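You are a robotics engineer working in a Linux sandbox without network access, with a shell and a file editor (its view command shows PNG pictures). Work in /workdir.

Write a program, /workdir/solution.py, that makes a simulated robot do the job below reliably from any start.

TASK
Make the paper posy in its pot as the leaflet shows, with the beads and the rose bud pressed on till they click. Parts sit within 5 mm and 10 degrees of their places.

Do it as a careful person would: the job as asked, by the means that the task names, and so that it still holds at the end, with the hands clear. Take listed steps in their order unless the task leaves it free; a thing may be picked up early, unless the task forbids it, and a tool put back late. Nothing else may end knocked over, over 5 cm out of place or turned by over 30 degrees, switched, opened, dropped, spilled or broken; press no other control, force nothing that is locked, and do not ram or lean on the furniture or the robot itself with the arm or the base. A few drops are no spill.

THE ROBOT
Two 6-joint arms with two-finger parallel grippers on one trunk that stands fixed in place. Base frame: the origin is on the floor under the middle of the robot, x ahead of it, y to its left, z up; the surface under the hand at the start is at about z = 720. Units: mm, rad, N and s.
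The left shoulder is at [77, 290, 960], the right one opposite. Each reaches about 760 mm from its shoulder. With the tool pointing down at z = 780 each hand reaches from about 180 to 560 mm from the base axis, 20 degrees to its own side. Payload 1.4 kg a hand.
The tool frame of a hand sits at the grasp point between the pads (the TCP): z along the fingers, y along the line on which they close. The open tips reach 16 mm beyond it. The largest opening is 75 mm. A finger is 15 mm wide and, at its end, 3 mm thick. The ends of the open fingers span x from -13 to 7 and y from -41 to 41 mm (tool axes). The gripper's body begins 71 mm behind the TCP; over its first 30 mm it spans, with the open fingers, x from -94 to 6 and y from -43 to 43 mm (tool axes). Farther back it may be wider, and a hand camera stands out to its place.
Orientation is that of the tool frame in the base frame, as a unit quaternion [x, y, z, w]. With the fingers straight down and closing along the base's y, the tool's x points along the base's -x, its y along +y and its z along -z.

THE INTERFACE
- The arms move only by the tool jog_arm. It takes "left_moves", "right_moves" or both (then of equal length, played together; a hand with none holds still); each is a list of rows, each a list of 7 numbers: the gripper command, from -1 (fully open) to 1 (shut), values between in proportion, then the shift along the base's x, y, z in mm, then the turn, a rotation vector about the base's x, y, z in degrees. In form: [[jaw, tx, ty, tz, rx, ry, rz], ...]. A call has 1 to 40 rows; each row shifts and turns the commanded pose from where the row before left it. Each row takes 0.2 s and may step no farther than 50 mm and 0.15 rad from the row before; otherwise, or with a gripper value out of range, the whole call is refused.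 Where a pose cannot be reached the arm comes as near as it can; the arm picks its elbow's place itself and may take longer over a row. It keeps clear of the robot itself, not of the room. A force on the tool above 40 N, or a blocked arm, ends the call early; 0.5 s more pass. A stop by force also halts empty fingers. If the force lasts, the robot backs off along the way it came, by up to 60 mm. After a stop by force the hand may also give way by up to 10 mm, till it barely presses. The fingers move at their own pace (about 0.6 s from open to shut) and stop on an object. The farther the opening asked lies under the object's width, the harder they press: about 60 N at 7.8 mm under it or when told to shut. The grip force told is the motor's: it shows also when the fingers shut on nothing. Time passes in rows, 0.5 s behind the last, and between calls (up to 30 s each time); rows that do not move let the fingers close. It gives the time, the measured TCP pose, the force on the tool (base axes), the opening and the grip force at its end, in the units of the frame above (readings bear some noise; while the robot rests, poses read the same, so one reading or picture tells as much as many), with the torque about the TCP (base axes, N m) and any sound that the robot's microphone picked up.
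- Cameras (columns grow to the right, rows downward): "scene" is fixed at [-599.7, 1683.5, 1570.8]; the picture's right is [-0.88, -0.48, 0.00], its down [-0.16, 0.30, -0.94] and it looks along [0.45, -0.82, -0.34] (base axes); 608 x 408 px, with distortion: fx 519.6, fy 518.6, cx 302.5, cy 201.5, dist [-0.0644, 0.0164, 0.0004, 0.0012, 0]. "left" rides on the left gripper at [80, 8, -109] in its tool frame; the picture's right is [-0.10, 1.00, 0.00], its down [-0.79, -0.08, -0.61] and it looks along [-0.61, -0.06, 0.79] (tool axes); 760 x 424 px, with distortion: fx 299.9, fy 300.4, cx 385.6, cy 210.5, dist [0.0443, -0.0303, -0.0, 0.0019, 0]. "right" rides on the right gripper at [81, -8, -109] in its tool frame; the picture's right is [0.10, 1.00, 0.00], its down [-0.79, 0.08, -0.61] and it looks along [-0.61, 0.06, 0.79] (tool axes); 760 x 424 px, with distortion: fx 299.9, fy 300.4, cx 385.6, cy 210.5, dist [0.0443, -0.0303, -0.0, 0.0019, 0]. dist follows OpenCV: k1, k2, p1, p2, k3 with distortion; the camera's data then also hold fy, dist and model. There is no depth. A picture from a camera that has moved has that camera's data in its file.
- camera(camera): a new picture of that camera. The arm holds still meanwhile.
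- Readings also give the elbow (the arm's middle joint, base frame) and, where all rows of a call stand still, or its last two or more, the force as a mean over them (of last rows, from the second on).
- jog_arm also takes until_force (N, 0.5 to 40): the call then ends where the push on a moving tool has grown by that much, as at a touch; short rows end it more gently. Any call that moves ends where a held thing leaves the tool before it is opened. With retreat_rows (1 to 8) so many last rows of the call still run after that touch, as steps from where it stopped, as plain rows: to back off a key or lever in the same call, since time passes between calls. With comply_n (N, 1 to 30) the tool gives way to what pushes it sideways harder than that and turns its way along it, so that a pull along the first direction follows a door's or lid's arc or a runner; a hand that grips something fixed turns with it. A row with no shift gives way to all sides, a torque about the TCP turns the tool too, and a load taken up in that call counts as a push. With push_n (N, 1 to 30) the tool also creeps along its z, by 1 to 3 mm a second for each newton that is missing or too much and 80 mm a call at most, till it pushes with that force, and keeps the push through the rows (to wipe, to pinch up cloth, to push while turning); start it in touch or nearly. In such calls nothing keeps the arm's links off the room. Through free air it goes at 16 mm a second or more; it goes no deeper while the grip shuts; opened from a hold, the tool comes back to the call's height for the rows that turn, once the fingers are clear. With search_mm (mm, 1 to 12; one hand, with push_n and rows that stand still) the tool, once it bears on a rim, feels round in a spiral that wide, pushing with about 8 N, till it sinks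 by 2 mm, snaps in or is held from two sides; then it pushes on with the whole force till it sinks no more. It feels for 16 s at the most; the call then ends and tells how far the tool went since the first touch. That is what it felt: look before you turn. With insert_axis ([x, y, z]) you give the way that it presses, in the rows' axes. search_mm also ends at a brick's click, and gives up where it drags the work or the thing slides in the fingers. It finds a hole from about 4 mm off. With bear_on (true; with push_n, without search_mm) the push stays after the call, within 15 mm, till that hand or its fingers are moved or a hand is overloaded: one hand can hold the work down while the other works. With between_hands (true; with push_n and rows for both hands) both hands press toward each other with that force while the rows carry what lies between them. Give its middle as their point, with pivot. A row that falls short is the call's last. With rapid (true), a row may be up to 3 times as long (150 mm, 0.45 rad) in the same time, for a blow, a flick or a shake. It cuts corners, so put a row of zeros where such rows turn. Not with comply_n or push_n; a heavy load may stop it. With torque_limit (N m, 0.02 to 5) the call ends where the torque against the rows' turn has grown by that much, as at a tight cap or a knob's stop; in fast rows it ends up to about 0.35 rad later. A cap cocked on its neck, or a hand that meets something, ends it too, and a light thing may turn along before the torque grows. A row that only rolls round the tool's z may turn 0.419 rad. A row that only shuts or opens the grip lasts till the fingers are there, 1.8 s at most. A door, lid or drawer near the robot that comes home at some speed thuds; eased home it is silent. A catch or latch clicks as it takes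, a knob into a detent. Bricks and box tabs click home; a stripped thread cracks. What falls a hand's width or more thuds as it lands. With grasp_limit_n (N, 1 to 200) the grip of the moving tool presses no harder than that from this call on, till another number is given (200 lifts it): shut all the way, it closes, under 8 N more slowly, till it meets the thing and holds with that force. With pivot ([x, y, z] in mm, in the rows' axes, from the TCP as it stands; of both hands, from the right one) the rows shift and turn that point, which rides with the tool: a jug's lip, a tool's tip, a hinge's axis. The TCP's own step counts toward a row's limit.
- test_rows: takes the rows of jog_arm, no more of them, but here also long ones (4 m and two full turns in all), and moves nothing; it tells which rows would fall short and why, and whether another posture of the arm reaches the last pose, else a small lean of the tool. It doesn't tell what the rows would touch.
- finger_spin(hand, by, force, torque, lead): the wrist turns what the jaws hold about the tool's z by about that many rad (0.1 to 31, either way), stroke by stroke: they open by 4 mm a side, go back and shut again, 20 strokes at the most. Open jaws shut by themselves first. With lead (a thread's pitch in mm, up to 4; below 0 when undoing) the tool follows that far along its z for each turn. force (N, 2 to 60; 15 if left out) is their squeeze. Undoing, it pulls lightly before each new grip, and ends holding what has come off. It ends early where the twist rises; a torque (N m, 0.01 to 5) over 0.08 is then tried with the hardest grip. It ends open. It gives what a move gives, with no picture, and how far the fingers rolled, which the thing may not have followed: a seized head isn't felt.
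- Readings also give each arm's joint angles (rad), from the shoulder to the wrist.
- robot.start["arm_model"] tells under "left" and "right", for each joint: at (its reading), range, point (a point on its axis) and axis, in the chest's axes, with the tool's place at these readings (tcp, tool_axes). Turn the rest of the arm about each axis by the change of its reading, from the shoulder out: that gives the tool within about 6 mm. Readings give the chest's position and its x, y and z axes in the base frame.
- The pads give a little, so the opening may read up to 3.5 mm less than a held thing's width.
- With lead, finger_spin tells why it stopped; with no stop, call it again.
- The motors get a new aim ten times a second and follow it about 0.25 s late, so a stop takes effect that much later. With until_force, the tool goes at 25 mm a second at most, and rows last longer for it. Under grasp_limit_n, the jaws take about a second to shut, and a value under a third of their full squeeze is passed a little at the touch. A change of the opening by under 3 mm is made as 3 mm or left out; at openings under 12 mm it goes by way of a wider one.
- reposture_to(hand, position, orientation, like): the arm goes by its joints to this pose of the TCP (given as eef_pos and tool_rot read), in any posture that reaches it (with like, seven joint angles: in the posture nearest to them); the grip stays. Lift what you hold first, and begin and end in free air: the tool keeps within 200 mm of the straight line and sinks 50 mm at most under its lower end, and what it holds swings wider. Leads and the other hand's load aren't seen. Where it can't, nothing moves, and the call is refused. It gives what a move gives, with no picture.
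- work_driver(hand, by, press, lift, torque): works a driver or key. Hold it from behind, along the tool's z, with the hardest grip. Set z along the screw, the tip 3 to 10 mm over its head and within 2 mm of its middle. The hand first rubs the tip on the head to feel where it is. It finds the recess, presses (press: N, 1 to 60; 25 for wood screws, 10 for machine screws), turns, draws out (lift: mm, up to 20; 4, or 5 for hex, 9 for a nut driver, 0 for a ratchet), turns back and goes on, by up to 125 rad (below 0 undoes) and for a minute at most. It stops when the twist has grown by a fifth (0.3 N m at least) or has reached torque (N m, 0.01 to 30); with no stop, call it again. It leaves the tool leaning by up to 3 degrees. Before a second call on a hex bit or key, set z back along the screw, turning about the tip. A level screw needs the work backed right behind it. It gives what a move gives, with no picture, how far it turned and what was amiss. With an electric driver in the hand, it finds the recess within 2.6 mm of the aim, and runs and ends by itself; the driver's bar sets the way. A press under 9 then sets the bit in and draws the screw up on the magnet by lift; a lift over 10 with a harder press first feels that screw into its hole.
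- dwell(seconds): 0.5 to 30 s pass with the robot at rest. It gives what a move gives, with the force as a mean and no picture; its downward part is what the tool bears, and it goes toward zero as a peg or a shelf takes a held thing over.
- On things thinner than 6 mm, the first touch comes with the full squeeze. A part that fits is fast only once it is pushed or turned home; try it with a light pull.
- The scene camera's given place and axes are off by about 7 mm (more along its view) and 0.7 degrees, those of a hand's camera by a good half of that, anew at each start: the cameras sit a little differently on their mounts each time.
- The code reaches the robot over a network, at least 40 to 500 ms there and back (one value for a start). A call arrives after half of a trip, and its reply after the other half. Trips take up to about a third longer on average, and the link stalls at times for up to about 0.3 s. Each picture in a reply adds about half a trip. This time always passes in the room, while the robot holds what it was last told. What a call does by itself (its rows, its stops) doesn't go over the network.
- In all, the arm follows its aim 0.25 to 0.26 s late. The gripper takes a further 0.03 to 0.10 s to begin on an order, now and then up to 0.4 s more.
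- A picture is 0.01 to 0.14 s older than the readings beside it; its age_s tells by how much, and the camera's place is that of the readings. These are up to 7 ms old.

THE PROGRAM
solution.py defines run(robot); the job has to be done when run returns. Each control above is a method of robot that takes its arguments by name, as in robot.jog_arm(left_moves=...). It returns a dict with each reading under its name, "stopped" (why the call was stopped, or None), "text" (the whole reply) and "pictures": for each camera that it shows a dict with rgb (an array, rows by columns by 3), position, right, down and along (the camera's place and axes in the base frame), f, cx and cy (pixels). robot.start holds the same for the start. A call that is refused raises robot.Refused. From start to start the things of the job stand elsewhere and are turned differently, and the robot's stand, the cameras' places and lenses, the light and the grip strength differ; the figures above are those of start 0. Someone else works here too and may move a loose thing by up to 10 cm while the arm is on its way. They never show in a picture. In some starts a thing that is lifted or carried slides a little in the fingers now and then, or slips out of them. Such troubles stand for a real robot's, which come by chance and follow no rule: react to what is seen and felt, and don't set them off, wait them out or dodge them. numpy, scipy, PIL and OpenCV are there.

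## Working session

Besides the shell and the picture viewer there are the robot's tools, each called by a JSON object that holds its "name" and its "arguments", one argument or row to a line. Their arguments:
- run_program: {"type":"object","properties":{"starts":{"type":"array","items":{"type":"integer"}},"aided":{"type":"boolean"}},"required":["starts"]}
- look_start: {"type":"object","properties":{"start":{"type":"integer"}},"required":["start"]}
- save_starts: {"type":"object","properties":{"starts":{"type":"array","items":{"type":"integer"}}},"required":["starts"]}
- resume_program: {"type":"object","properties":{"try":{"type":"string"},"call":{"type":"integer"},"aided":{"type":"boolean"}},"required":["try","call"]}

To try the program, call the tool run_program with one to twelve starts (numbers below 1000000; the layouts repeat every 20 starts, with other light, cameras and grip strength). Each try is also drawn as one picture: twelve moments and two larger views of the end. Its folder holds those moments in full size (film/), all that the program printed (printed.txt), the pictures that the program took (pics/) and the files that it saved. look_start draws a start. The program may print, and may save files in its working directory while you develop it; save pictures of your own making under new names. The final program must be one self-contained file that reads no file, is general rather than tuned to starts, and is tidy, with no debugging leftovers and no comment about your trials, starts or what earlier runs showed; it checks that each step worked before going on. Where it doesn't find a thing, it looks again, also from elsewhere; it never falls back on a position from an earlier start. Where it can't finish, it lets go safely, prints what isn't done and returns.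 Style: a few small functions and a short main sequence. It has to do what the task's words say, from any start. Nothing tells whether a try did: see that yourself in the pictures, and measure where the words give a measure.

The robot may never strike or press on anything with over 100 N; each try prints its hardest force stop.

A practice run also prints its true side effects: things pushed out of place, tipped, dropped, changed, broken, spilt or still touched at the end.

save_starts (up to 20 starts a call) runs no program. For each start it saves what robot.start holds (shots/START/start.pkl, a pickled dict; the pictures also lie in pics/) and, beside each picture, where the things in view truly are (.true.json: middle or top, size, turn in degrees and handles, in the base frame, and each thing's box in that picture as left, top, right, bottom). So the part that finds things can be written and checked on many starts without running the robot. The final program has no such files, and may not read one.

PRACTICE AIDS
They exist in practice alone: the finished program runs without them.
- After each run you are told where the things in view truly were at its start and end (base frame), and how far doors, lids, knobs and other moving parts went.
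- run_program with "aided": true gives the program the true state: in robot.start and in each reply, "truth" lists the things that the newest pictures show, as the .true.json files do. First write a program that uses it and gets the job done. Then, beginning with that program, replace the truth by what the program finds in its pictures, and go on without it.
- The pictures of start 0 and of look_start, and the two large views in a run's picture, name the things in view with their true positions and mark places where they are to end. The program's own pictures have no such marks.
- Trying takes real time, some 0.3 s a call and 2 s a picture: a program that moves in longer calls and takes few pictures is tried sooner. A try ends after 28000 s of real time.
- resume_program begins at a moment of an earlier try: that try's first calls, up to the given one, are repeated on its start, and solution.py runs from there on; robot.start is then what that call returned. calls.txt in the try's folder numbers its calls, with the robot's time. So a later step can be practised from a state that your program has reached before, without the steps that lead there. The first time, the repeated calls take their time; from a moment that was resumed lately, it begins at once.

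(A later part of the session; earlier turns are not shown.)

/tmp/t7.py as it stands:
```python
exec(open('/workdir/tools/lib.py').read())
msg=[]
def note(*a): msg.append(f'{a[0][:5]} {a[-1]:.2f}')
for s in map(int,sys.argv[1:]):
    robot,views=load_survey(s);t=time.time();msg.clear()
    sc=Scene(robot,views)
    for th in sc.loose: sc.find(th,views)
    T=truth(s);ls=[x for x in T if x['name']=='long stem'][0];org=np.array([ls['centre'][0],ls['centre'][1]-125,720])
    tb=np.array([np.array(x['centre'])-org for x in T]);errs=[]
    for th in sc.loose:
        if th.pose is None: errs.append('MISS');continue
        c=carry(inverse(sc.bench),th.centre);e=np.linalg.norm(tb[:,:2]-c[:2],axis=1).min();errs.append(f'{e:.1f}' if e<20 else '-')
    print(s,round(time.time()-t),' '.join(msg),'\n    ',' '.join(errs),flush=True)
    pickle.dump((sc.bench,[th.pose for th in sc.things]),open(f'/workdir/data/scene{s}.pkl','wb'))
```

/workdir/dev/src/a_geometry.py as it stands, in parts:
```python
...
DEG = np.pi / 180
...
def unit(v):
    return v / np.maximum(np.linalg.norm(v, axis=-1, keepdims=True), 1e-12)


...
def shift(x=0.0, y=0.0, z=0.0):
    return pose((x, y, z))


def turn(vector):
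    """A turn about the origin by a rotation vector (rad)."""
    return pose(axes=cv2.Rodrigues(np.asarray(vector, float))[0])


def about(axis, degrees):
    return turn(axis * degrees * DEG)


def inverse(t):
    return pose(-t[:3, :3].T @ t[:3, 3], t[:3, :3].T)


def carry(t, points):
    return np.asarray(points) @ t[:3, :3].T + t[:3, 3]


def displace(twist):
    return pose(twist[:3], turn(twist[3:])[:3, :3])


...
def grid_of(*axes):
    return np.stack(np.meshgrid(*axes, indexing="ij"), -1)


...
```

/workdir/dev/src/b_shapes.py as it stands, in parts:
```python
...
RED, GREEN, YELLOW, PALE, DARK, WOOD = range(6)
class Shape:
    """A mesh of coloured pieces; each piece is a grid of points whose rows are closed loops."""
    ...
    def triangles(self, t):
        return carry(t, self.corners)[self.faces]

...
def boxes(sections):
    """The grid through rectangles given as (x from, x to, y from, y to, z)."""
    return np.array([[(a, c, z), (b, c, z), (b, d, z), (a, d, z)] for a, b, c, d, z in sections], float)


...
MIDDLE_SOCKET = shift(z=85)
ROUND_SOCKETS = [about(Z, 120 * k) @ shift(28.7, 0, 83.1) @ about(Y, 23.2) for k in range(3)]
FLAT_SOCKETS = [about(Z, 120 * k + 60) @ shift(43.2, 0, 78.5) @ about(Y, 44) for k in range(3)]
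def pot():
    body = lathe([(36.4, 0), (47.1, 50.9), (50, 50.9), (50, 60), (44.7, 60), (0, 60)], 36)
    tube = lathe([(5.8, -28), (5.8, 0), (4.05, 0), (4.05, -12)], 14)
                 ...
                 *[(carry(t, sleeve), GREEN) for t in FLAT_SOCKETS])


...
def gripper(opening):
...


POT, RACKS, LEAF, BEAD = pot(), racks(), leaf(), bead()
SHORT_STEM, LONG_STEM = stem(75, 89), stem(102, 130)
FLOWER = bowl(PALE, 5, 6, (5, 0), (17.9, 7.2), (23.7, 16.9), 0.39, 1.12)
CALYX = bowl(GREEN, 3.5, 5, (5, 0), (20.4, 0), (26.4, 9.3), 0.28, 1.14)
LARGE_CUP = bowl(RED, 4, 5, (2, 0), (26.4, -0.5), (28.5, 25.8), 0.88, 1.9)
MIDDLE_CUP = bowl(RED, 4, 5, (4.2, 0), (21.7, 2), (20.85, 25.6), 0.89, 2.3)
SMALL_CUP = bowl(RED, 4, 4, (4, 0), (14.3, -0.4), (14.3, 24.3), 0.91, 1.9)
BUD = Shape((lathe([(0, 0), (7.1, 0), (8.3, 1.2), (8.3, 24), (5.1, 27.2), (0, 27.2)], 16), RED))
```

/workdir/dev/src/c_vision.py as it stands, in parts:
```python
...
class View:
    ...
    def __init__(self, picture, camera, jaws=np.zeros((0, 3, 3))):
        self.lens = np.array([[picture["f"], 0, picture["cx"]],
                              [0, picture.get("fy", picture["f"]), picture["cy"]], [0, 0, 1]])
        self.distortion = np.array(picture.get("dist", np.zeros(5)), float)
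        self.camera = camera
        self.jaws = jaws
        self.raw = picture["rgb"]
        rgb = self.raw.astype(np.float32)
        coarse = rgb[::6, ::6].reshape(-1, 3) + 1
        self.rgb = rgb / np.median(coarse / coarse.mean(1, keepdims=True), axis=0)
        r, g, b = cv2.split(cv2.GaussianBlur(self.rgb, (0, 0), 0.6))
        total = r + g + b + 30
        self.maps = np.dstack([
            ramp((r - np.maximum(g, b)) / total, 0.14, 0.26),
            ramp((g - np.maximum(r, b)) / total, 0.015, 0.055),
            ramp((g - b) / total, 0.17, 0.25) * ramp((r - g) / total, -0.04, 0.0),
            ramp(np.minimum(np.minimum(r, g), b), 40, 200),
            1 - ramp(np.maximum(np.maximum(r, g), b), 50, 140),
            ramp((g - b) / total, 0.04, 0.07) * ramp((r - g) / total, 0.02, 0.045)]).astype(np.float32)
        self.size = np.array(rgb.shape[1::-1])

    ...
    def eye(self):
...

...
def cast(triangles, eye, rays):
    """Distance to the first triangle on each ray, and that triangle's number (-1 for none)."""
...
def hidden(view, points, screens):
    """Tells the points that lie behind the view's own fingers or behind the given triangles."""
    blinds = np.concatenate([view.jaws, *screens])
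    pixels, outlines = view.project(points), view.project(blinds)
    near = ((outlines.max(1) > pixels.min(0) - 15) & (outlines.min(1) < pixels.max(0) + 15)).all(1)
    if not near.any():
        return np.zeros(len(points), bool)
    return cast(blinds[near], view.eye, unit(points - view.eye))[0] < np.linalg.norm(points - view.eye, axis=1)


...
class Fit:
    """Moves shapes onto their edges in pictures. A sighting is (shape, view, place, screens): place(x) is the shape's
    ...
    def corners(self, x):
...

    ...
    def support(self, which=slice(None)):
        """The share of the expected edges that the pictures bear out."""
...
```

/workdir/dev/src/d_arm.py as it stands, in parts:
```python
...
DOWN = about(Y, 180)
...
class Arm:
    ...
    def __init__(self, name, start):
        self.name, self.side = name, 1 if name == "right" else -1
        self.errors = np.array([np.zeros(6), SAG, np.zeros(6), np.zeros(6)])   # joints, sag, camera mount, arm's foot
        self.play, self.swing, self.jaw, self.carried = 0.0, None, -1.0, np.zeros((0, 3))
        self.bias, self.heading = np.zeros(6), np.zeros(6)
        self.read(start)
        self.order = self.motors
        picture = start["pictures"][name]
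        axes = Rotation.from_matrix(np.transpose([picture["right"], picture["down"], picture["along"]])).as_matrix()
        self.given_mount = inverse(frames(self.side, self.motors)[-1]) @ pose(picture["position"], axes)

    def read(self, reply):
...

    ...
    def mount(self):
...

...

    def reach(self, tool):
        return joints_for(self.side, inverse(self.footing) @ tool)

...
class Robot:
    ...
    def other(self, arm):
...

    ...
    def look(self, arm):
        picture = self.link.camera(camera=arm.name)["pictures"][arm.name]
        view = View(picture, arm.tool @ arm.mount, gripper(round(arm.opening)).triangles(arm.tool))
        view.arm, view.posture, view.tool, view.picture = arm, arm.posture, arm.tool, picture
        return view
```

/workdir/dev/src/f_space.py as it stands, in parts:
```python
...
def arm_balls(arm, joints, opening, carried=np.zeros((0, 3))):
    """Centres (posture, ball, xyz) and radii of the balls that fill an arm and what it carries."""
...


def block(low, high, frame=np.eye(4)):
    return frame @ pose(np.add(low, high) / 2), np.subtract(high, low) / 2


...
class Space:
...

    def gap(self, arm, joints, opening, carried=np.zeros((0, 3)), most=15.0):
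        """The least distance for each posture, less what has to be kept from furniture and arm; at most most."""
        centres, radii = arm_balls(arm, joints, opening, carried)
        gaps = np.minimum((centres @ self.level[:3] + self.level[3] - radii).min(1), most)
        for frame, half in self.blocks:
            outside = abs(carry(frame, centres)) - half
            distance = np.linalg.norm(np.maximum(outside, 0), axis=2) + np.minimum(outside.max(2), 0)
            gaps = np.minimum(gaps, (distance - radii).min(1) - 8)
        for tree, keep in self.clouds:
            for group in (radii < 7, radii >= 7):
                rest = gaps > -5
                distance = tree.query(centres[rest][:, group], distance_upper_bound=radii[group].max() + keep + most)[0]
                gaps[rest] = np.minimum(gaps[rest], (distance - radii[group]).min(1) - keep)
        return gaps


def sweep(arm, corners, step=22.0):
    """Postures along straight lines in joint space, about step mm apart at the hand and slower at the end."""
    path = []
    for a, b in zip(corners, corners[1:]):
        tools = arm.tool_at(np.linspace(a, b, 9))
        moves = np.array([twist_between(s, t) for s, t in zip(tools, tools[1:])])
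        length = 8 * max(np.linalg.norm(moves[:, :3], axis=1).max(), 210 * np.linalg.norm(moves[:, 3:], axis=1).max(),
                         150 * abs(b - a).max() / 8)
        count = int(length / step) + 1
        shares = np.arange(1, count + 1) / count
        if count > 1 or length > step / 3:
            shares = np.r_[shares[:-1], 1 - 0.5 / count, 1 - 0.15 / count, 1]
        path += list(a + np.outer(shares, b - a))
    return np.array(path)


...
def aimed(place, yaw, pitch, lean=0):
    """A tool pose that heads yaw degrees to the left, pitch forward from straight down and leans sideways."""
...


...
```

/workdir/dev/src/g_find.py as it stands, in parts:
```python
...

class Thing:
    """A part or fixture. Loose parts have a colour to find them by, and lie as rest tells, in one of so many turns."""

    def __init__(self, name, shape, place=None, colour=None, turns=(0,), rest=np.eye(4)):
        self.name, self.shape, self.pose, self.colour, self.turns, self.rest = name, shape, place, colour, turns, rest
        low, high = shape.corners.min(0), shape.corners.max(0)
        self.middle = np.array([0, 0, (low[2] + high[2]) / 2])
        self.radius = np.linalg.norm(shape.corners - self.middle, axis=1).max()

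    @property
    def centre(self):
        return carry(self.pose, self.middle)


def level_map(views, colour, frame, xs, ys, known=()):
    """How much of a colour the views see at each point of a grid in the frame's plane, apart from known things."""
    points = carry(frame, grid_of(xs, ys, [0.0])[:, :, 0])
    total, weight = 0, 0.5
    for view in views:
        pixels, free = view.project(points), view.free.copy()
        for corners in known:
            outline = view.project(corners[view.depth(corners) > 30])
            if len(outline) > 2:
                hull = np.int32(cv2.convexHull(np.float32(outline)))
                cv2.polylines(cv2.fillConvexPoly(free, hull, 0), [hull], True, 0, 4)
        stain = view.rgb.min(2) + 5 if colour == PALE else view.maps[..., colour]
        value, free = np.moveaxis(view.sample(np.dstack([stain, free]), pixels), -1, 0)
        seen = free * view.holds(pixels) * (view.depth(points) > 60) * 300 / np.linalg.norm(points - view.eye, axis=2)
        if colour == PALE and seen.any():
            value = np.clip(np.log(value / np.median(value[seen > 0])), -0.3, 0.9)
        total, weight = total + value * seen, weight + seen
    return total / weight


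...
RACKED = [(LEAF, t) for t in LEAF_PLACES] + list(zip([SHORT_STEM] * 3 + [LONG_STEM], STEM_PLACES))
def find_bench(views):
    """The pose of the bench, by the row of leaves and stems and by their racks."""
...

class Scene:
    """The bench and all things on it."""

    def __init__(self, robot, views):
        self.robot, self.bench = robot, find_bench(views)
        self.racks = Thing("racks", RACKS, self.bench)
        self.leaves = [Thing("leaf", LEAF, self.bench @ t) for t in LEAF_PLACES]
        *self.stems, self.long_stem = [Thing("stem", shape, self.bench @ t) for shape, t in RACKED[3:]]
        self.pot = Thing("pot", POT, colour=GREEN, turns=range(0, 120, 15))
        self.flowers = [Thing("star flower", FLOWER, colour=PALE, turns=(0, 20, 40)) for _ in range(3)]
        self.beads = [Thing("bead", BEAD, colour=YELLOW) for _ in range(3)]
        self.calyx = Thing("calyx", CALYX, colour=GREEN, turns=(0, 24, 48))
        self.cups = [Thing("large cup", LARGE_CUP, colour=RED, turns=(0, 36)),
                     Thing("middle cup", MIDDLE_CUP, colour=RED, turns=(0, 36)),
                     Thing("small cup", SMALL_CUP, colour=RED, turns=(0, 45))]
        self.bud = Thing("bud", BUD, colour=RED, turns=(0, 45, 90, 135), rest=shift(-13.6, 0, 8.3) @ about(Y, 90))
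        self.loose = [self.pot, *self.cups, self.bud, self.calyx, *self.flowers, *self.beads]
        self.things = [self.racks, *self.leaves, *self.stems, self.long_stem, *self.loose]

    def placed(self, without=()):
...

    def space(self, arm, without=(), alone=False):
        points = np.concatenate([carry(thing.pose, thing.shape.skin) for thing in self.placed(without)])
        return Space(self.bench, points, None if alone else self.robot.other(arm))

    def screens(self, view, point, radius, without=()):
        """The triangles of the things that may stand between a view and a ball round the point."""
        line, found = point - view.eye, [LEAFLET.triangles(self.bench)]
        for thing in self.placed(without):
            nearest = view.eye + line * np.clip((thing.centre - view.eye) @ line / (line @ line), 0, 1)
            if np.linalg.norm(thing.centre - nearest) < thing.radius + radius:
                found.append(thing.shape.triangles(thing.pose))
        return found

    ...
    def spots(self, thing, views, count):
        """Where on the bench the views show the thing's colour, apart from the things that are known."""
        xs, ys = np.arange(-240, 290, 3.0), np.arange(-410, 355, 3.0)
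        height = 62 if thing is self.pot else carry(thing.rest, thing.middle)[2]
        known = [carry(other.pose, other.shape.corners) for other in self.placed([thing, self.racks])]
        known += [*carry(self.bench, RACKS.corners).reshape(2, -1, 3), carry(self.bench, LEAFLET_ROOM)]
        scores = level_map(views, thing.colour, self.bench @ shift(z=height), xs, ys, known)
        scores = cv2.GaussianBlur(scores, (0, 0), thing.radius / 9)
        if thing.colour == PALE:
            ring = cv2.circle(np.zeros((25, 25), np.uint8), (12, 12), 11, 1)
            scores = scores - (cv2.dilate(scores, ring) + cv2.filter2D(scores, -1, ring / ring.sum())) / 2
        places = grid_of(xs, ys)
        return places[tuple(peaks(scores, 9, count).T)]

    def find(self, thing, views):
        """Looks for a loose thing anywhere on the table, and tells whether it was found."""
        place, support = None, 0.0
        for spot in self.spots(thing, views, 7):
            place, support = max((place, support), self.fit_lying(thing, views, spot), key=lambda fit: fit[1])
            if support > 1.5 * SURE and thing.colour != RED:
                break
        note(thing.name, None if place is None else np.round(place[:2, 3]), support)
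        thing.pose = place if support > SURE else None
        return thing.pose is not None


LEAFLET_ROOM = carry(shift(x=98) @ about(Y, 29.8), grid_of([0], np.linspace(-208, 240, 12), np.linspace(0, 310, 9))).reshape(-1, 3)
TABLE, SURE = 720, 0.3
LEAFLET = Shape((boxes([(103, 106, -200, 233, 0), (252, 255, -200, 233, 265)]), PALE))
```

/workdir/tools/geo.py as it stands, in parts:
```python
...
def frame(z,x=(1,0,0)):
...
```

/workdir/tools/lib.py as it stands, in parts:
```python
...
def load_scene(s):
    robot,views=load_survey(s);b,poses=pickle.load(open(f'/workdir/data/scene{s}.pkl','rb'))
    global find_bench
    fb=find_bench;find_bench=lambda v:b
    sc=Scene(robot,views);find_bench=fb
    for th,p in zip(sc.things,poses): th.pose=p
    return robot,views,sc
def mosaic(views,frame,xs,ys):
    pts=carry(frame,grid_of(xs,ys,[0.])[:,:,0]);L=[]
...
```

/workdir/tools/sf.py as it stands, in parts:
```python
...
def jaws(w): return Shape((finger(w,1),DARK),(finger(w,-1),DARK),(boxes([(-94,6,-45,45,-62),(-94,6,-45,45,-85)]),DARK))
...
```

View /workdir/view/a.png

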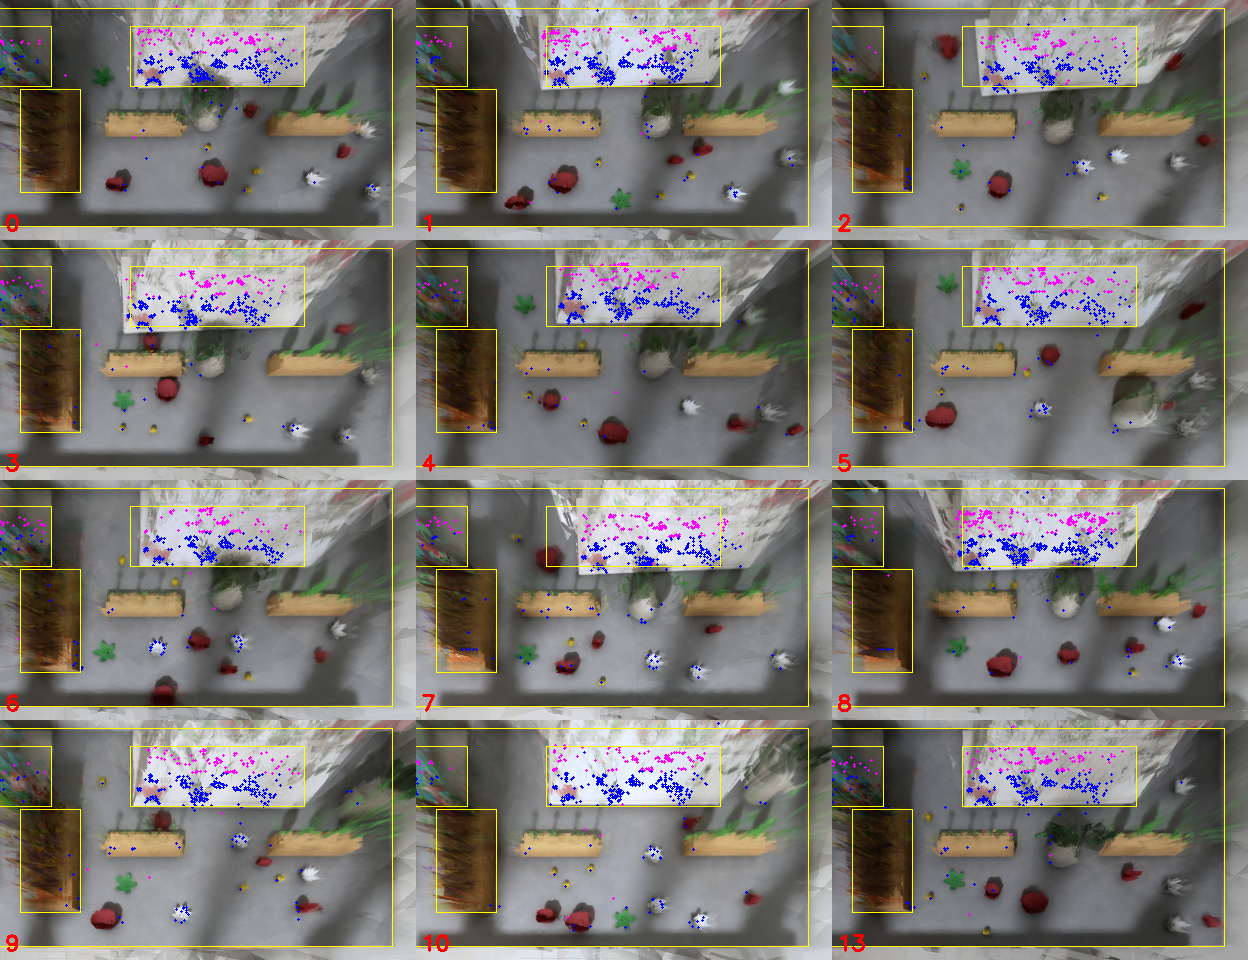

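```bash
cd /workdir && python - <<'EOF'
s=open('/workdir/dev/src/f_space.py').read()
a=s.index("def block(");b=s.index("    def gap(")
s=s[:a]+'''def block(frame, low, high):
    return inverse(frame @ pose(np.add(low, high) / 2)), np.subtract(high, low) / 2


def furniture(bench, leaflet):
    """Blocks for the two walls, the leaflets, the card rack and the robot's trunk."""
    return [block(bench, (-600, -500, -50), (400, -420, 900)), block(bench, (299, -500, -50), (400, 900, 900)),
            block(leaflet, (0, -217, 0), (120, 217, 310)),
            block(bench @ shift(x=88) @ about(Y, 30), (0, 400, 0), (120, 900, 310)),
            block(bench, (-162, 358, 0), (96, 510, 30)), block(bench, (-162, 375, 0), (96, 510, 190)),
            block(np.eye(4), (-300, -390, 0), (140, 390, 905))]


class Space:
    """Tells how far an arm keeps from the table, the furniture, the given points of things and the other arm."""

    def __init__(self, bench, blocks, points, other=None, postures=()):
        self.level, self.blocks, self.clouds = inverse(bench)[2], blocks, [(cKDTree(points), 0)]
        if other is not None:
            centres, radii = arm_balls(other, np.array([other.joints, *postures]), other.opening, other.carried)
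            around = unit(grid_of(*[(-1, 0, 1)] * 3).reshape(-1, 3))
            self.clouds.append((cKDTree((centres[:, :, None] + radii[:, None, None] * around).reshape(-1, 3)), 28))

'''+s[b:]
s=s.replace("(distance - radii).min(1) - 8)","(distance - radii - np.minimum(radii, 8)).min(1))")
s=s.replace('''def sweep(arm''','''    def rate(self, arm, tools, opening, least=0.0):
        """The gap and the joints' slack for an array of tool poses; the gap is -9 where the slack is too small."""
        joints = arm.reach(tools)
        slack = arm.slack(joints)
        gaps, usable = np.full(slack.shape, -9.0), slack > max(least, 0.04)
        if usable.any():
            distinct, back = np.unique(joints[usable].round(4), axis=0, return_inverse=True)
            gaps[usable] = np.concatenate([self.gap(arm, part, opening) for part in
                                           np.array_split(distinct, len(distinct) // 400 + 1)])[back.ravel()]
        return gaps, slack


def sweep(arm''').replace("        return gaps\n\n\n    def rate","        return gaps\n\n    def rate")
open('/workdir/dev/src/f_space.py','w').write(s)

s=open('/workdir/dev/src/d_arm.py').read()
s=s.replace("self.jaw, self.carried = 0.0, None, -1.0, np.zeros((0, 3))","self.jaw, self.held = 0.0, None, -1.0, None")
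s=s.replace('''    def reach(self, tool):''','''    pose = tool

    @property
    def carried(self):
        """Points on the held thing, in the tool's frame."""
        if self.held is None:
            return np.zeros((0, 3))
        skin = self.held.shape.skin
        return carry(self.held.local, skin[::len(skin) // 250 + 1])

    def reach(self, tool):''')
s=s.replace("        view.arm, view.posture, view.tool, view.picture = arm, arm.posture, arm.tool, picture\n",
"        view.arm, view.posture, view.tool, view.picture = arm, arm.posture, arm.tool, picture\n        view.other_hand = gripper(round(self.other(arm).opening)).triangles(self.other(arm).tool)\n")
open('/workdir/dev/src/d_arm.py','w').write(s)
s=open('/workdir/dev/src/c_vision.py').read()
s=s.replace("        self.jaws = jaws\n","        self.jaws, self.other_hand = jaws, jaws[:0]\n").replace("np.concatenate([view.jaws, *screens])","np.concatenate([view.jaws, view.other_hand, *screens])")
open('/workdir/dev/src/c_vision.py','w').write(s)

s=open('/workdir/dev/src/g_find.py').read()
a=s.index("class Thing:");b=s.index("def level_map")
s=s[:a]+'''class Thing:
    """A part or fixture that rides on its parent: the bench, a hand or another part. A loose part has a colour to find
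    it by, and lies as rest tells in about one of its turns."""

    def __init__(self, name, shape, colour=None, turns=(0,), rest=np.eye(4)):
        self.name, self.shape, self.colour, self.turns, self.rest = name, shape, colour, turns, rest
        self.parent = self.local = self.hinge = self.give = None
        self.height = shape.corners[:, 2].max()
        self.middle = Z * self.height / 2
        self.radius = np.linalg.norm(shape.corners - self.middle, axis=1).max()

    def attach(self, parent, place, give=(0,) * 6, hinge=None):
        """give tells by how many mm and degrees it may be off, along and about the axes of the hinge."""
        self.parent, self.local = parent, place if parent is None else inverse(parent.pose) @ place
        self.hinge = self.local if hinge is None else inverse(parent.pose) @ hinge
        self.give = np.multiply(give, [1, 1, 1, DEG, DEG, DEG])
        return self

    @property
    def pose(self):
        return self.local if self.parent is None or self.local is None else self.parent.pose @ self.local

    @property
    def centre(self):
        return carry(self.pose, self.middle)


'''+s[b:]
a=s.index("class Scene:");b=s.index("        self.pot = Thing")
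s=s[:a]+'''def find_leaflet(bench, views, landmarks):
    """The pose of the leaflet's foot (x into the sheet, z up along it), by its print and its white edge."""
    x, y, z = carry(inverse(bench), landmarks).T
    terms, ahead = np.c_[np.ones(len(y)), y, z], (x > 60) & (x < 290) & (abs(y) < 300) & (z > 10)
    weight = ahead * 1.0
    for _ in range(20):
        plane = np.linalg.lstsq(terms * weight[:, None], x * weight, rcond=None)[0]
        weight = ahead / np.hypot(1, (terms @ plane - x) / 2)
    sheet = bench @ shift(plane[0]) @ turn(-Z * np.arctan(plane[1])) @ turn(Y * np.arctan(plane[2]))
    ys = np.arange(-400, 400, 3.0)
    white = level_map(views, PALE, sheet @ about(Y, -90), np.arange(6, 40, 3.0), ys).mean(0)
    return sheet @ shift(y=ys[72 + np.convolve(white, np.ones(145), "valid").argmax()])


class Scene:
    """The bench and all things on it."""

    def __init__(self, robot, views, landmarks):
        self.robot, self.bench = robot, find_bench(views)
        self.leaflet = find_leaflet(self.bench, views, landmarks)
        self.racks = Thing("racks", RACKS).attach(None, self.bench)
        racked = [Thing("leaf" if shape is LEAF else "stem", shape).attach(self.racks, self.bench @ t, RACKED_GIVE)
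                  for shape, t in RACKED]
        self.leaves, self.stems, self.long_stem = racked[:3], racked[3:6], racked[6]
'''+s[b:]
s=s.replace("self.things = [self.racks, *self.leaves, *self.stems, self.long_stem, *self.loose]","self.things = [self.racks, *racked, *self.loose]")
a=s.index("    def space(");b=s.index("        for thing in self.placed(without):\n            nearest")
s=s[:a]+'''    def space(self, without=(), other=None, postures=()):
        things = [thing for thing in self.placed(without) if not isinstance(thing.parent, Arm)]
        points = np.concatenate([carry(thing.pose, thing.shape.skin) for thing in things])
        return Space(self.bench, furniture(self.bench, self.leaflet), points, other, postures)

    def lay(self, thing, place):
        thing.attach(self.racks, place, LYING_GIVE, pose(carry(place, thing.middle), self.bench[:3, :3]))

    def screens(self, view, point, radius, without=()):
        """The triangles of the things that may stand between a view and a ball round the point."""
        line, found = point - view.eye, [LEAFLET.triangles(self.leaflet)]
'''+s[b:]
s=s.replace("carry(self.bench, LEAFLET_ROOM)]","carry(self.leaflet, LEAFLET_FACE)]")
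s=s.replace('''        thing.pose = place if support > SURE else None
        return thing.pose is not None
''','''        thing.local = None
        if support > SURE:
            self.lay(thing, place)
        return support > SURE

    def refine(self, things, views, spans=(5, 3, 2, 1.5), loosen=1.0):
        """Fits the things to the views, as far as they give. Returns each one's support."""
        gives = np.concatenate([thing.give * loosen for thing in things] + [[0.4] * 3] * len(views))
        free = gives > 0

        def spread(x):
            full = np.zeros(len(gives))
            full[free] = x
            return full

        def local(thing, x):
            return thing.hinge @ displace(spread(x)[6 * things.index(thing):][:6]) @ inverse(thing.hinge) @ thing.local

        parents = {thing: thing.parent.pose for thing in things}

        def place(thing, x):
            return (place(thing.parent, x) if thing.parent in things else parents[thing]) @ local(thing, x)

        sightings = [(thing.shape, view, lambda x, t=thing, k=k: pose(spread(x)[6 * len(things) + 3 * k:][:3]) @ place(t, x),
                      self.screens(view, thing.centre, thing.radius, [thing]))
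                     for thing in things for k, view in enumerate(views)]
        fit = Fit(sightings, gives[free], spans)
        for thing in things:
            thing.local = local(thing, fit.x)
        return [fit.support(slice(k * len(views), (k + 1) * len(views))) for k in range(len(things))]
''')
a=s.index("LEAFLET_ROOM =")
s=s[:a]+'''TABLE, SURE = 720, 0.3
RACKED_GIVE, LYING_GIVE = (1.2, 1.2, 0.5, 1, 1, 1), (2.5, 2.5, 0.5, 0, 0, 6)
LEAFLET = Shape((boxes([(0, 3, -215, 215, 0), (0, 3, -215, 215, 305)]), PALE))
LEAFLET_FACE = grid_of([-4], np.linspace(-223, 223, 12), np.linspace(0, 310, 9)).reshape(-1, 3)
'''
open('/workdir/dev/src/g_find.py','w').write(s)
s=open('/workdir/tools/lib.py').read()
s=s.replace("sc=Scene(robot,views);find_bench=fb","sc=Scene(robot,views,robot.points);find_bench=fb").replace("    for th,p in zip(sc.things,poses): th.pose=p\n","    for th,p in zip(sc.things,poses):\n        if th in sc.loose and p is not None: sc.lay(th,p)\n")
open('/workdir/tools/lib.py','w').write(s)
EOF
sed -i 's/sc=Scene(robot,views)/sc=Scene(robot,views,robot.points);print("leaflet",(inverse(sc.bench)@sc.leaflet)[:2,3])/' /tmp/t7.py
export OMP_NUM_THREADS=1 OPENBLAS_NUM_THREADS=1; python /tmp/t7.py 0 1 2 3 4 5 > /tmp/o1 2>&1 & python /tmp/t7.py 6 7 8 9 10 13 > /tmp/o2 2>&1; wait; cat /tmp/o1 /tmp/o2 | grep -v '^[0-9]' | paste - -
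```

```text
leaflet [100.51  20.  ]	     1.1 0.6 0.9 0.2 - 1.7 1.1 0.6 0.4 - 0.6 -
leaflet [101.69  43.95]	     0.6 0.4 0.7 1.2 - 2.1 0.3 1.3 1.0 0.7 - -
leaflet [ 93.61 -15.95]	     1.6 0.6 0.6 0.8 - 2.5 2.0 2.4 2.5 - 1.5 -
leaflet [92.41 43.96]	     0.7 0.6 0.2 1.0 - 3.1 0.6 0.4 MISS - - 0.6
leaflet [110.49   8.  ]	     1.0 0.5 0.3 1.9 - 1.9 1.1 1.1 0.8 - 0.8 -
leaflet [100.69   5.  ]	     1.6 0.4 0.8 0.6 - 2.6 0.2 1.0 0.9 - - 1.0
leaflet [100.62   5.  ]	     0.3 0.8 0.3 0.7 - 2.8 1.0 0.4 0.6 - 0.4 -
leaflet [ 88.37 -51.95]	     0.3 0.7 0.2 0.5 - 1.4 1.0 0.9 0.6 - - 0.1
leaflet [95.92 40.98]	     0.1 0.3 0.2 0.6 - 2.6 0.9 0.9 MISS - - 1.0
leaflet [99.21 23.  ]	     0.5 0.4 0.6 1.2 - 2.7 1.0 0.5 0.4 0.4 - -
leaflet [105.7  23. ]	     2.1 0.2 0.3 1.6 - 1.5 1.8 0.6 1.8 - - 0.5
leaflet [103.63  25.99]	     0.6 0.5 0.6 0.6 - 2.3 0.6 0.6 0.5 - 1.2 -
```

```bash
cd /workdir && sed -i 's/ys\[72 + np.convolve(white, np.ones(145)/ys[70 + np.convolve(white, np.ones(141)/; s/boxes(\[(0, 3, -215, 215, 0), (0, 3, -215, 215, 305)\])/boxes([(0, 3, -210, 210, 0), (0, 3, -210, 210, 300)])/' dev/src/g_find.py && cat > dev/src/h_plan.py <<'EOF'


# ---------------------------------------------------------------- planning

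class Grip:
    """The ways to take a part: with its point contact between the fingers and depth mm from their tips, at any of
    the turns and tilts. The part is width mm wide there and is squeezed with force N."""

    def __init__(self, contact, width, force, depth, turns, tilts, frame=np.eye(4), floor=99.0, flips=(0,)):
        self.width, self.force, options = width, force, []
        for spin, flip, tilt in itertools.product(turns, flips, tilts):
            reach = min(depth, (floor - 1 - 6 * np.sin(abs(tilt) * DEG)) / np.cos(tilt * DEG))
            tool = frame @ about(Z, spin) @ pose(contact) @ about(Z, flip) @ about(Y, -tilt) @ DOWN @ shift(z=reach - 15)
            options.append((tool, abs(tilt), reach))
        self.tools, self.tilts, self.depths = map(np.array, zip(*options))


ANY_TURN, TILTS = range(0, 360, 15), (-25, -12, 0, 10, 20, 28, 35)
STEEP_TILTS = (*TILTS, 45, 55, -38, -50)
GRIPS = {
    POT: Grip((0, 0, 81), 11.6, 60, 4, ANY_TURN, (0, 15, 30, 42)),
    LEAF: Grip((0, 0, 72), 2, 25, 9, (90, 270), (*STEEP_TILTS, 65, -65)),
    SHORT_STEM: Grip((0, 0, 85), 3.6, 40, 9, ANY_TURN, STEEP_TILTS, floor=10),
    LONG_STEM: Grip((0, 0, 118), 3.6, 40, 11, ANY_TURN, STEEP_TILTS, floor=16),
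    FLOWER: Grip((0, 0, 16.5), 47.4, 5, 8, range(30, 390, 60), TILTS, floor=16),
    CALYX: Grip((8.2, 0, 9), 50.2, 5, 6, range(0, 360, 72), TILTS, floor=9, flips=(0, 180)),
    LARGE_CUP: Grip((0, 0, 20), 56, 5, 5, ANY_TURN, TILTS),
    MIDDLE_CUP: Grip((0, 0, 19), 42, 5, 5, ANY_TURN, TILTS),
    SMALL_CUP: Grip((0, 0, 18), 28.6, 5, 5, ANY_TURN, TILTS),
    BEAD: Grip((0, 0, 6), 15.2, 45, 4, ANY_TURN, TILTS[:-1], floor=6),
    BUD: Grip((5, 0, 8.3), 16.6, 20, 5, (0,), (-25, -12, 0, 10, 20, 28, 35), inverse(shift(-13.6, 0, 8.3) @ about(Y, 90)), 8.3,
              (0, 180))}


class Plan:
    """An arm, the tool's pose in the part's frame, the opening to come with and the part's pose at its goal."""

    def __init__(self, arm, hold, opening, goal, merit):
        self.arm, self.hold, self.opening, self.goal, self.merit = arm, hold, opening, goal, merit


def ease(space, arm, tools, opening, way, lengths):
    """How freely the hand gets to each of these poses, coming down the given way; below 0 where it can't."""
    gaps, slack = space.rate(arm, tools, opening)
    score = np.where(gaps > 0.2, np.minimum(gaps + 4.5, 8), -9)
    for length in lengths:
        live = score > 0
        moved = tools[live]
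        moved[:, :3, 3] += length * np.broadcast_to(way, (*tools.shape[:-2], 3))[live]
        gaps, spare = space.rate(arm, moved, opening)
        score[live], slack[live] = np.minimum(score[live], np.where(gaps > 0.5, gaps + 1, -9)), np.minimum(slack[live], spare)
    return np.where(score > 0, score + 12 * np.minimum(slack, 0.3), -9)


def plan_pick(scene, thing, arm):
    """For each of the part's grips: how freely it is taken, and the best opening."""
    grip, space = GRIPS[thing.shape], scene.space()
    openings = np.minimum(grip.width + np.array([18, 9]), 75)
    scores = np.array([ease(space, arm, thing.pose @ grip.tools, opening, scene.bench[:3, 2], (10, 25, LIFT))
                       for opening in openings]) - [[0], [2]]
    return scores.max(0), openings[scores.argmax(0)]


def plan_move(scene, thing, goals, lengths=(8, 20, 45), arms=None):
    """The best way to take a thing and to let it go at one of the goals, which it nears along its own z; or None."""
    grip, space, best = GRIPS[thing.shape], scene.space([thing]), None
    for arm in arms or scene.robot.arms:
        picks, openings = plan_pick(scene, thing, arm)
        usable = np.flatnonzero(picks > 0)
        if not len(usable):
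            continue
        way = scene.bench[:3, 2] if lengths is SET_DOWN else goals[:, :3, 2]
        puts = ease(space, arm, goals @ grip.tools[usable, None], min(grip.width + 6, 75), way, lengths)
        merit = np.minimum(picks[usable, None], puts) + 0.2 * (picks[usable, None] + puts) - 0.035 * grip.tilts[usable, None]
        k, g = np.unravel_index(np.where(puts > 0, merit, -99).argmax(), merit.shape)
        if puts[k, g] > 0 and (best is None or merit[k, g] > best.merit):
            best = Plan(arm, grip.tools[usable[k]], openings[usable[k]], goals[g], merit[k, g])
    return best


@functools.lru_cache(None)
def attitudes():
    return np.array([aimed((0, 0, 0), *angles) for angles in
                     itertools.product(range(-165, 181, 15), range(-24, 73, 12), (-50, -25, 0, 25, 50))])


def viewpoints(arm, point, distances):
    """Tool poses from which the hand's camera shows the point clear of the fingers, and the camera's places."""
    rays = unit(np.array([(x, y, 1) for x, y in ((0, -0.36), (-0.5, -0.36), (0.5, -0.36))])) @ arm.mount[:3, :3].T
    offsets = np.array([arm.mount[:3, 3] + distance * ray for distance in distances for ray in rays])
    tools = np.repeat(attitudes()[:, None], len(offsets), 1)
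    tools[..., :3, 3] = point - np.einsum("aij,oj->aoi", attitudes()[:, :3, :3], offsets)
    tools = tools.reshape(-1, 4, 4)
    tools = tools[arm.slack(arm.reach(tools)) > 0.1]
    return tools, (tools @ arm.mount)[:, :3, 3]


def plan_view(scene, arm, marks, cost, without=(), postures=(), distances=(150, 190, 240, 300)):
    """Postures, the best first, from which the arm sees the marks; cost rates the directions from there to the eye."""
    other, point = scene.robot.other(arm), np.mean(marks, 0)
    tools, eyes = viewpoints(arm, point, distances)
    joints = arm.reach(tools)
    costs = cost(unit(eyes - point)) + np.linalg.norm(eyes - point, axis=1) / 100 + 0.25 * abs(joints - arm.joints).max(1)
    order = np.argsort(costs)[:900]
    order = order[scene.space((), other, postures).gap(arm, joints[order], arm.opening) > 13]
    blinds = [gripper(round(other.opening)).triangles(other.tool), LEAFLET.triangles(scene.leaflet)]
    blinds = np.concatenate(blinds + [thing.shape.triangles(thing.pose) for thing in scene.placed(without)
                                      if np.linalg.norm(thing.centre - point) < thing.radius + 150])
    for mark in marks if len(order) else ():
        costs[order] += 6 / len(marks) * (cast(blinds, mark, unit(eyes[order] - mark))[0] < distances[0])
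    return joints[order[np.argsort(costs[order])]]


LIFT, SET_DOWN = 42, (10, 25, 42)
EOF
cat > /tmp/t10.py <<'EOF'
exec(open('/workdir/tools/lib.py').read())
note=lambda *a:0
def spins(seat,angles): return np.array([seat@about(Z,a) for a in angles])
def desc(p,th):
    if p is None: return 'NONE'
    g=GRIPS[th.shape];k=np.argmin([abs(t-p.hold).max() for t in g.tools]);return f'{p.arm.name[0]}{p.merit:.0f}/{g.tilts[k]}'
def steps(sc):
    P=sc.pot
    for l,s in zip(sc.leaves,FLAT_SOCKETS): yield l,P,lambda s=s:P.pose@s@shift(z=-24),(0,180),0
    for l,s in zip(sc.stems,ROUND_SOCKETS): yield l,P,lambda s=s:P.pose@s@shift(z=-24),ANY_TURN,0
    for l,s in zip(sc.flowers,sc.stems): yield l,s,lambda s=s:s.pose@shift(z=75),range(0,360,60),3
    for l,s in zip(sc.beads,sc.stems): yield l,s,lambda s=s:s.pose@shift(z=80),ANY_TURN,0
    yield sc.long_stem,P,lambda:P.pose@MIDDLE_SOCKET@shift(z=-24),ANY_TURN,0
    L=sc.long_stem
    for l,z,d in zip((sc.calyx,*sc.cups,sc.bud),(102,105.5,109.5,113.5,117.5),(6,8,13,11,9)): yield l,L,lambda z=z:L.pose@shift(z=z),ANY_TURN,d
if __name__=='__main__':
  for a in sys.argv[1:]:
    s,x,y,yaw=map(int,a.split(','))
    robot,views,sc=load_scene(s);t=time.time()
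    b=carry(inverse(sc.bench),[x,y,715]);sc.lay(sc.pot,sc.bench@shift(b[0],b[1],0)@about(Z,yaw));out=[]
    for th,host,seat,ang,drop in steps(sc):
        if th.pose is None: out.append('?');continue
        p=plan_move(sc,th,spins(seat()@shift(z=drop),ang));out.append(th.name[:2]+':'+desc(p,th));th.attach(host,seat())
    print(a,round(time.time()-t),' '.join(out),flush=True)
EOF
export OMP_NUM_THREADS=1 OPENBLAS_NUM_THREADS=1; python /tmp/t10.py 0,400,20,0 0,400,20,60 0,400,20,30 0,400,20,90 > /tmp/o1 2>&1 & python /tmp/t10.py 2,330,-140,0 2,330,-140,60 5,340,-30,30 5,340,-30,90 > /tmp/o2 2>&1; wait; cat /tmp/o1 /tmp/o2
```

```text
0,400,20,0 4 le:NONE le:r16/0 le:r16/10 st:l15/35 st:l16/0 st:l16/20 st:NONE st:r15/35 st:r14/35 be:NONE be:r11/28 be:NONE st:l13/20 ca:l12/20 la:l15/25 mi:l15/28 sm:r14/28 bu:r14/0
0,400,20,60 3 le:r13/35 le:r16/0 le:NONE st:l16/0 st:l16/0 st:r15/45 st:NONE st:r16/0 st:r14/35 be:l12/20 be:r12/0 be:r9/12 st:l11/35 ca:l12/20 la:l15/25 mi:r14/25 sm:r15/20 bu:r14/0
0,400,20,30 4 le:l4/65 le:r16/0 le:r15/45 st:l15/20 st:l16/0 st:l15/35 st:NONE st:r16/10 st:r14/35 be:l12/28 be:r12/0 be:NONE st:r16/20 ca:l12/20 la:l15/25 mi:l15/25 sm:r15/20 bu:r14/0
0,400,20,90 4 le:r16/10 le:r16/0 le:NONE st:NONE st:l16/0 st:r15/45 st:r13/35 st:r16/0 st:r14/35 be:l12/20 be:r12/0 be:NONE st:r16/20 ca:l12/20 la:l15/25 mi:r16/20 sm:r14/20 bu:r13/0
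2,330,-140,0 4 le:NONE le:NONE le:r16/10 st:r15/28 st:l16/20 st:r15/35 st:r13/25 st:r16/0 st:r16/0 be:r12/20 be:r12/0 be:NONE st:r16/20 ca:r16/0 la:r16/12 mi:NONE sm:NONE bu:NONE
2,330,-140,60 4 le:r13/0 le:r16/12 le:NONE st:r15/28 st:l16/20 st:r15/35 st:r15/35 st:r16/0 st:r16/0 be:l12/0 be:r12/0 be:NONE st:r16/20 ca:r16/0 la:r16/0 mi:NONE sm:NONE bu:NONE
5,340,-30,30 3 le:NONE le:r14/50 le:r15/35 st:l15/28 st:l16/20 st:l15/35 st:r15/35 st:r16/0 st:r16/0 be:NONE be:r12/0 be:r12/28 st:r15/28 ca:NONE la:r16/20 mi:r16/10 sm:r13/35 bu:r13/12
5,340,-30,90 3 le:NONE le:r16/0 le:NONE st:r15/28 st:l16/20 st:r15/45 st:r15/28 st:r16/0 st:r15/28 be:NONE be:r12/0 be:r10/28 st:r15/28 ca:NONE la:r16/20 mi:r16/10 sm:r13/35 bu:r13/12
```

```bash
cd /workdir && cp /tmp/t10.py tools/plancheck.py && cp /tmp/t7.py tools/findcheck.py && cat > /tmp/t11.py <<'EOF'
exec(open('/workdir/tools/plancheck.py').read().split("if __name__")[0])
robot,views,sc=load_scene(0)
for th in sc.loose[1:]: th.local=None
def best(th,arm,seat,ang,mask=None):
    g=GRIPS[th.shape];T=g.tools if mask is None else g.tools[mask]
    return max(ease(space,arm,spins(seat,ang)@T[:,None],g.width+6,seat[:3,2],(20,45)).max(),0)
lm=plan_pick(sc,sc.leaves[2],robot.right)[0]>0
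for x in map(int,sys.argv[1:]):
  for y in (-250,-175,-100,-25,50):
    b=carry(inverse(sc.bench),[x,y,715]);row=[[],[],[]]
    for az in range(0,360,30):
        sc.lay(sc.pot,sc.bench@shift(b[0],b[1],0)@about(Z,az-60));space=sc.space(sc.leaves+sc.stems+[sc.long_stem])
        row[0].append(best(sc.leaves[0],robot.right,sc.pot.pose@FLAT_SOCKETS[0]@shift(z=-24),(0,180),lm))
        for k,arm in enumerate(robot.arms): row[1+k].append(best(sc.beads[0],arm,sc.pot.pose@about(Z,60)@ROUND_SOCKETS[0]@shift(z=56),(0,)))
    print(x,'%4d'%y,' | '.join(''.join('.' if v==0 else '%x'%int(v) for v in r) for r in row),flush=True)
EOF
export OMP_NUM_THREADS=1 OPENBLAS_NUM_THREADS=1; python /tmp/t11.py 300 340 > /tmp/o1 2>&1 & python /tmp/t11.py 380 420 460 > /tmp/o2 2>&1; wait; echo "az 0..330: leaf(right) | bead right | bead left"; cat /tmp/o1 /tmp/o2
```

```text
az 0..330: leaf(right) | bead right | bead left
300 -250 ...ba.....6. | bbbbbbbbbbbb | ..bbbbb.....
300 -175 ...8....bbb9 | bbbbbbbbbbbb | .bbbbbbb....
300 -100 ........bbba | bbbbbbbbbbbb | abbbbbbbb...
300  -25 ........bbbb | bbabbbbbbbbb | bbbbbbbbbb.9
300   50 ........bbbb | b...bbbbbbbb | bbbbbbbbbbbb
340 -250 ...bbb....8. | bbbbbbbbbbbb | ..bbbbb.....
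340 -175 ...99b.9bbb. | bbbbbbbbbbbb | .bbbbbbb....
340 -100 ....29.7bbb8 | bbbbbbbbbbbb | .bbbbbbb....
340  -25 .......7bbba | b99bbbbbbbbb | bbbbbbbbb9..
340   50 .......8bbbb | 9...bbbbbbbb | bbbbbbbbbbba
380 -250 ...bbbbbb... | bbbbbbbbbbbb | ..bbbbb.....
380 -175 ...9bbbbbbb. | bbbbbbbbbbbb | ..bbbbb8....
380 -100 ....bbbbbbb. | b9bbbbbbbbbb | .bbbbbbb....
380  -25 ....bbbbbbb. | 9..bbbbbbbbb | .bbbbbbbb...
380   50 .....bbbbbb. | ....bbbbbbbb | bbbbbbbbbb9.
420 -250 ...bbbbbb... | abbbbbbbbbbb | ...bbbb.....
420 -175 ...9bbbbbbb. | a9bbbbbbbbbb | ..bbbbb.....
420 -100 ....bbbbbbb. | 8.9bbbbbbbbb | ..bbbbbb....
420  -25 ....bbbbbbb. | ...9bbbbbbbb | .bbbbbbbb...
420   50 .....bbbbbb. | ....bbbbbbba | .bbbbbbbbb..
460 -250 ...bbbbbb... | .8bbbbbbbbba | ...bbb......
460 -175 ...8bbbbbba. | ..abbbbbbbbb | ..bbbbb.....
460 -100 ....bbbbbbb. | ...bbbbbbbbb | ..bbbbbb....
460  -25 ....bbbbbbb. | ....bbbbbbb. | ..bbbbbbb...
460   50 .....bbbbbb. | .....bbbbbb. | .bbbbbbbb...
```

```bash
cd /workdir && cat > /tmp/t12.py <<'EOF'
exec(open('/workdir/tools/plancheck.py').read().split("if __name__")[0])
robot,views,sc=load_scene(0)
for th in sc.loose[1:]: th.local=None
g=GRIPS[LEAF];arm=robot.right
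T=(*STEEP_TILTS,65,-65);print(T)
for l in sc.leaves: print(plan_pick(sc,l,arm)[0].reshape(2,-1).round())
b=carry(inverse(sc.bench),[400,-100,715])
for az in (90,330):
  sc.lay(sc.pot,sc.bench@shift(b[0],b[1],0)@about(Z,az-60));space=sc.space(sc.leaves+sc.stems+[sc.long_stem])
  for sp in (0,180):
    for k in (2,6,8,11,9,10,12):
        q=arm.reach(sc.pot.pose@FLAT_SOCKETS[0]@shift(z=-24)@about(Z,sp)@g.tools[k]);print(az,sp,T[k],q,round(float(arm.slack(q)),2),space.gap(arm,q,8) if np.isfinite(q).all() else '')
EOF
python /tmp/t12.py
```

```text
(-25, -12, 0, 10, 20, 28, 35, 45, 55, -38, -50, 65, -65)
[[12. 12. 12. 12. 12. 12. -9. -9. -9. 10. -9. -9. -9.]
 [10. 12. 12. 12. 12. 11. 10.  9. -9. -9. -9. -9. -9.]]
[[10. 12. 12. 12. 12. 11. 11.  9. -9. -9. -9. -9. -9.]
 [10. 12. 12. 12. 12. 12. 12. 11. -9. -9. -9. -9. -9.]]
[[10. 12. 12. 11. -9. -9. -9. -9. -9. -9. -9. -9. -9.]
 [-9.  9. 12. 12. 12. 12. -9. -9. -9. -9. -9. -9. -9.]]
90 0 0 [ 0.93   nan   nan   nan  2.   -2.07] -1.0 
90 0 35 [ 0.77   nan   nan   nan  1.58 -2.12] -1.0 
90 0 55 [ 0.68   nan   nan   nan  1.37 -2.18] -1.0 
90 0 65 [ 0.64   nan   nan   nan  1.26 -2.23] -1.0 
90 0 -38 [ 1.05  0.88  1.57  0.98  2.5  -2.23] -0.21 [15.]
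90 0 -50 [ 1.07  0.8   1.84  0.55  2.65 -2.43] -0.41 [15.]
90 0 -65 [ 1.06  0.78  2.2  -0.38  2.77 -2.97] -0.95 [15.]
90 180 0 [0.8   nan  nan  nan 2.08 0.95] -1.0 
90 180 35 [0.95 1.09 0.98 1.29 2.49 0.8 ] 0.22 [15.]
90 180 55 [1.03 0.81 1.61 0.51 2.7  0.47] 0.4 [15.]
90 180 65 [ 1.05  0.74  1.9  -0.06  2.76  0.14] 0.34 [15.]
90 180 -38 [0.63  nan  nan  nan 1.65 0.95] -1.0 
90 180 -50 [0.58  nan  nan  nan 1.52 0.92] -1.0 
90 180 -65 [0.53  nan  nan  nan 1.37 0.88] -1.0 
330 0 0 [ 0.26   nan   nan   nan  1.06 -0.95] -1.0 
330 0 35 [ 0.11  1.08  0.99  1.29  0.65 -0.8 ] 0.22 [15.]
330 0 55 [ 0.04  0.81  1.62  0.51  0.44 -0.46] 0.38 [15.]
330 0 65 [ 0.01  0.74  1.9  -0.07  0.38 -0.14] 0.32 [15.]
330 0 -38 [ 0.43   nan   nan   nan  1.49 -0.95] -1.0 
330 0 -50 [ 0.48   nan   nan   nan  1.61 -0.92] -1.0 
330 0 -65 [ 0.53   nan   nan   nan  1.77 -0.88] -1.0 
330 180 0 [0.13  nan  nan  nan 1.14 2.07] -1.0 
330 180 35 [0.29  nan  nan  nan 1.56 2.12] -1.0 
330 180 55 [0.38  nan  nan  nan 1.77 2.18] -1.0 
330 180 65 [0.42  nan  nan  nan 1.87 2.22] -1.0 
330 180 -38 [0.01 0.88 1.57 0.98 0.64 2.23] -0.17 [15.]
330 180 -50 [-0.01  0.8   1.85  0.54  0.49  2.43] -0.37 [15.]
330 180 -65 [-0.    0.78  2.21 -0.4   0.37  2.98] -0.91 [15.]
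```

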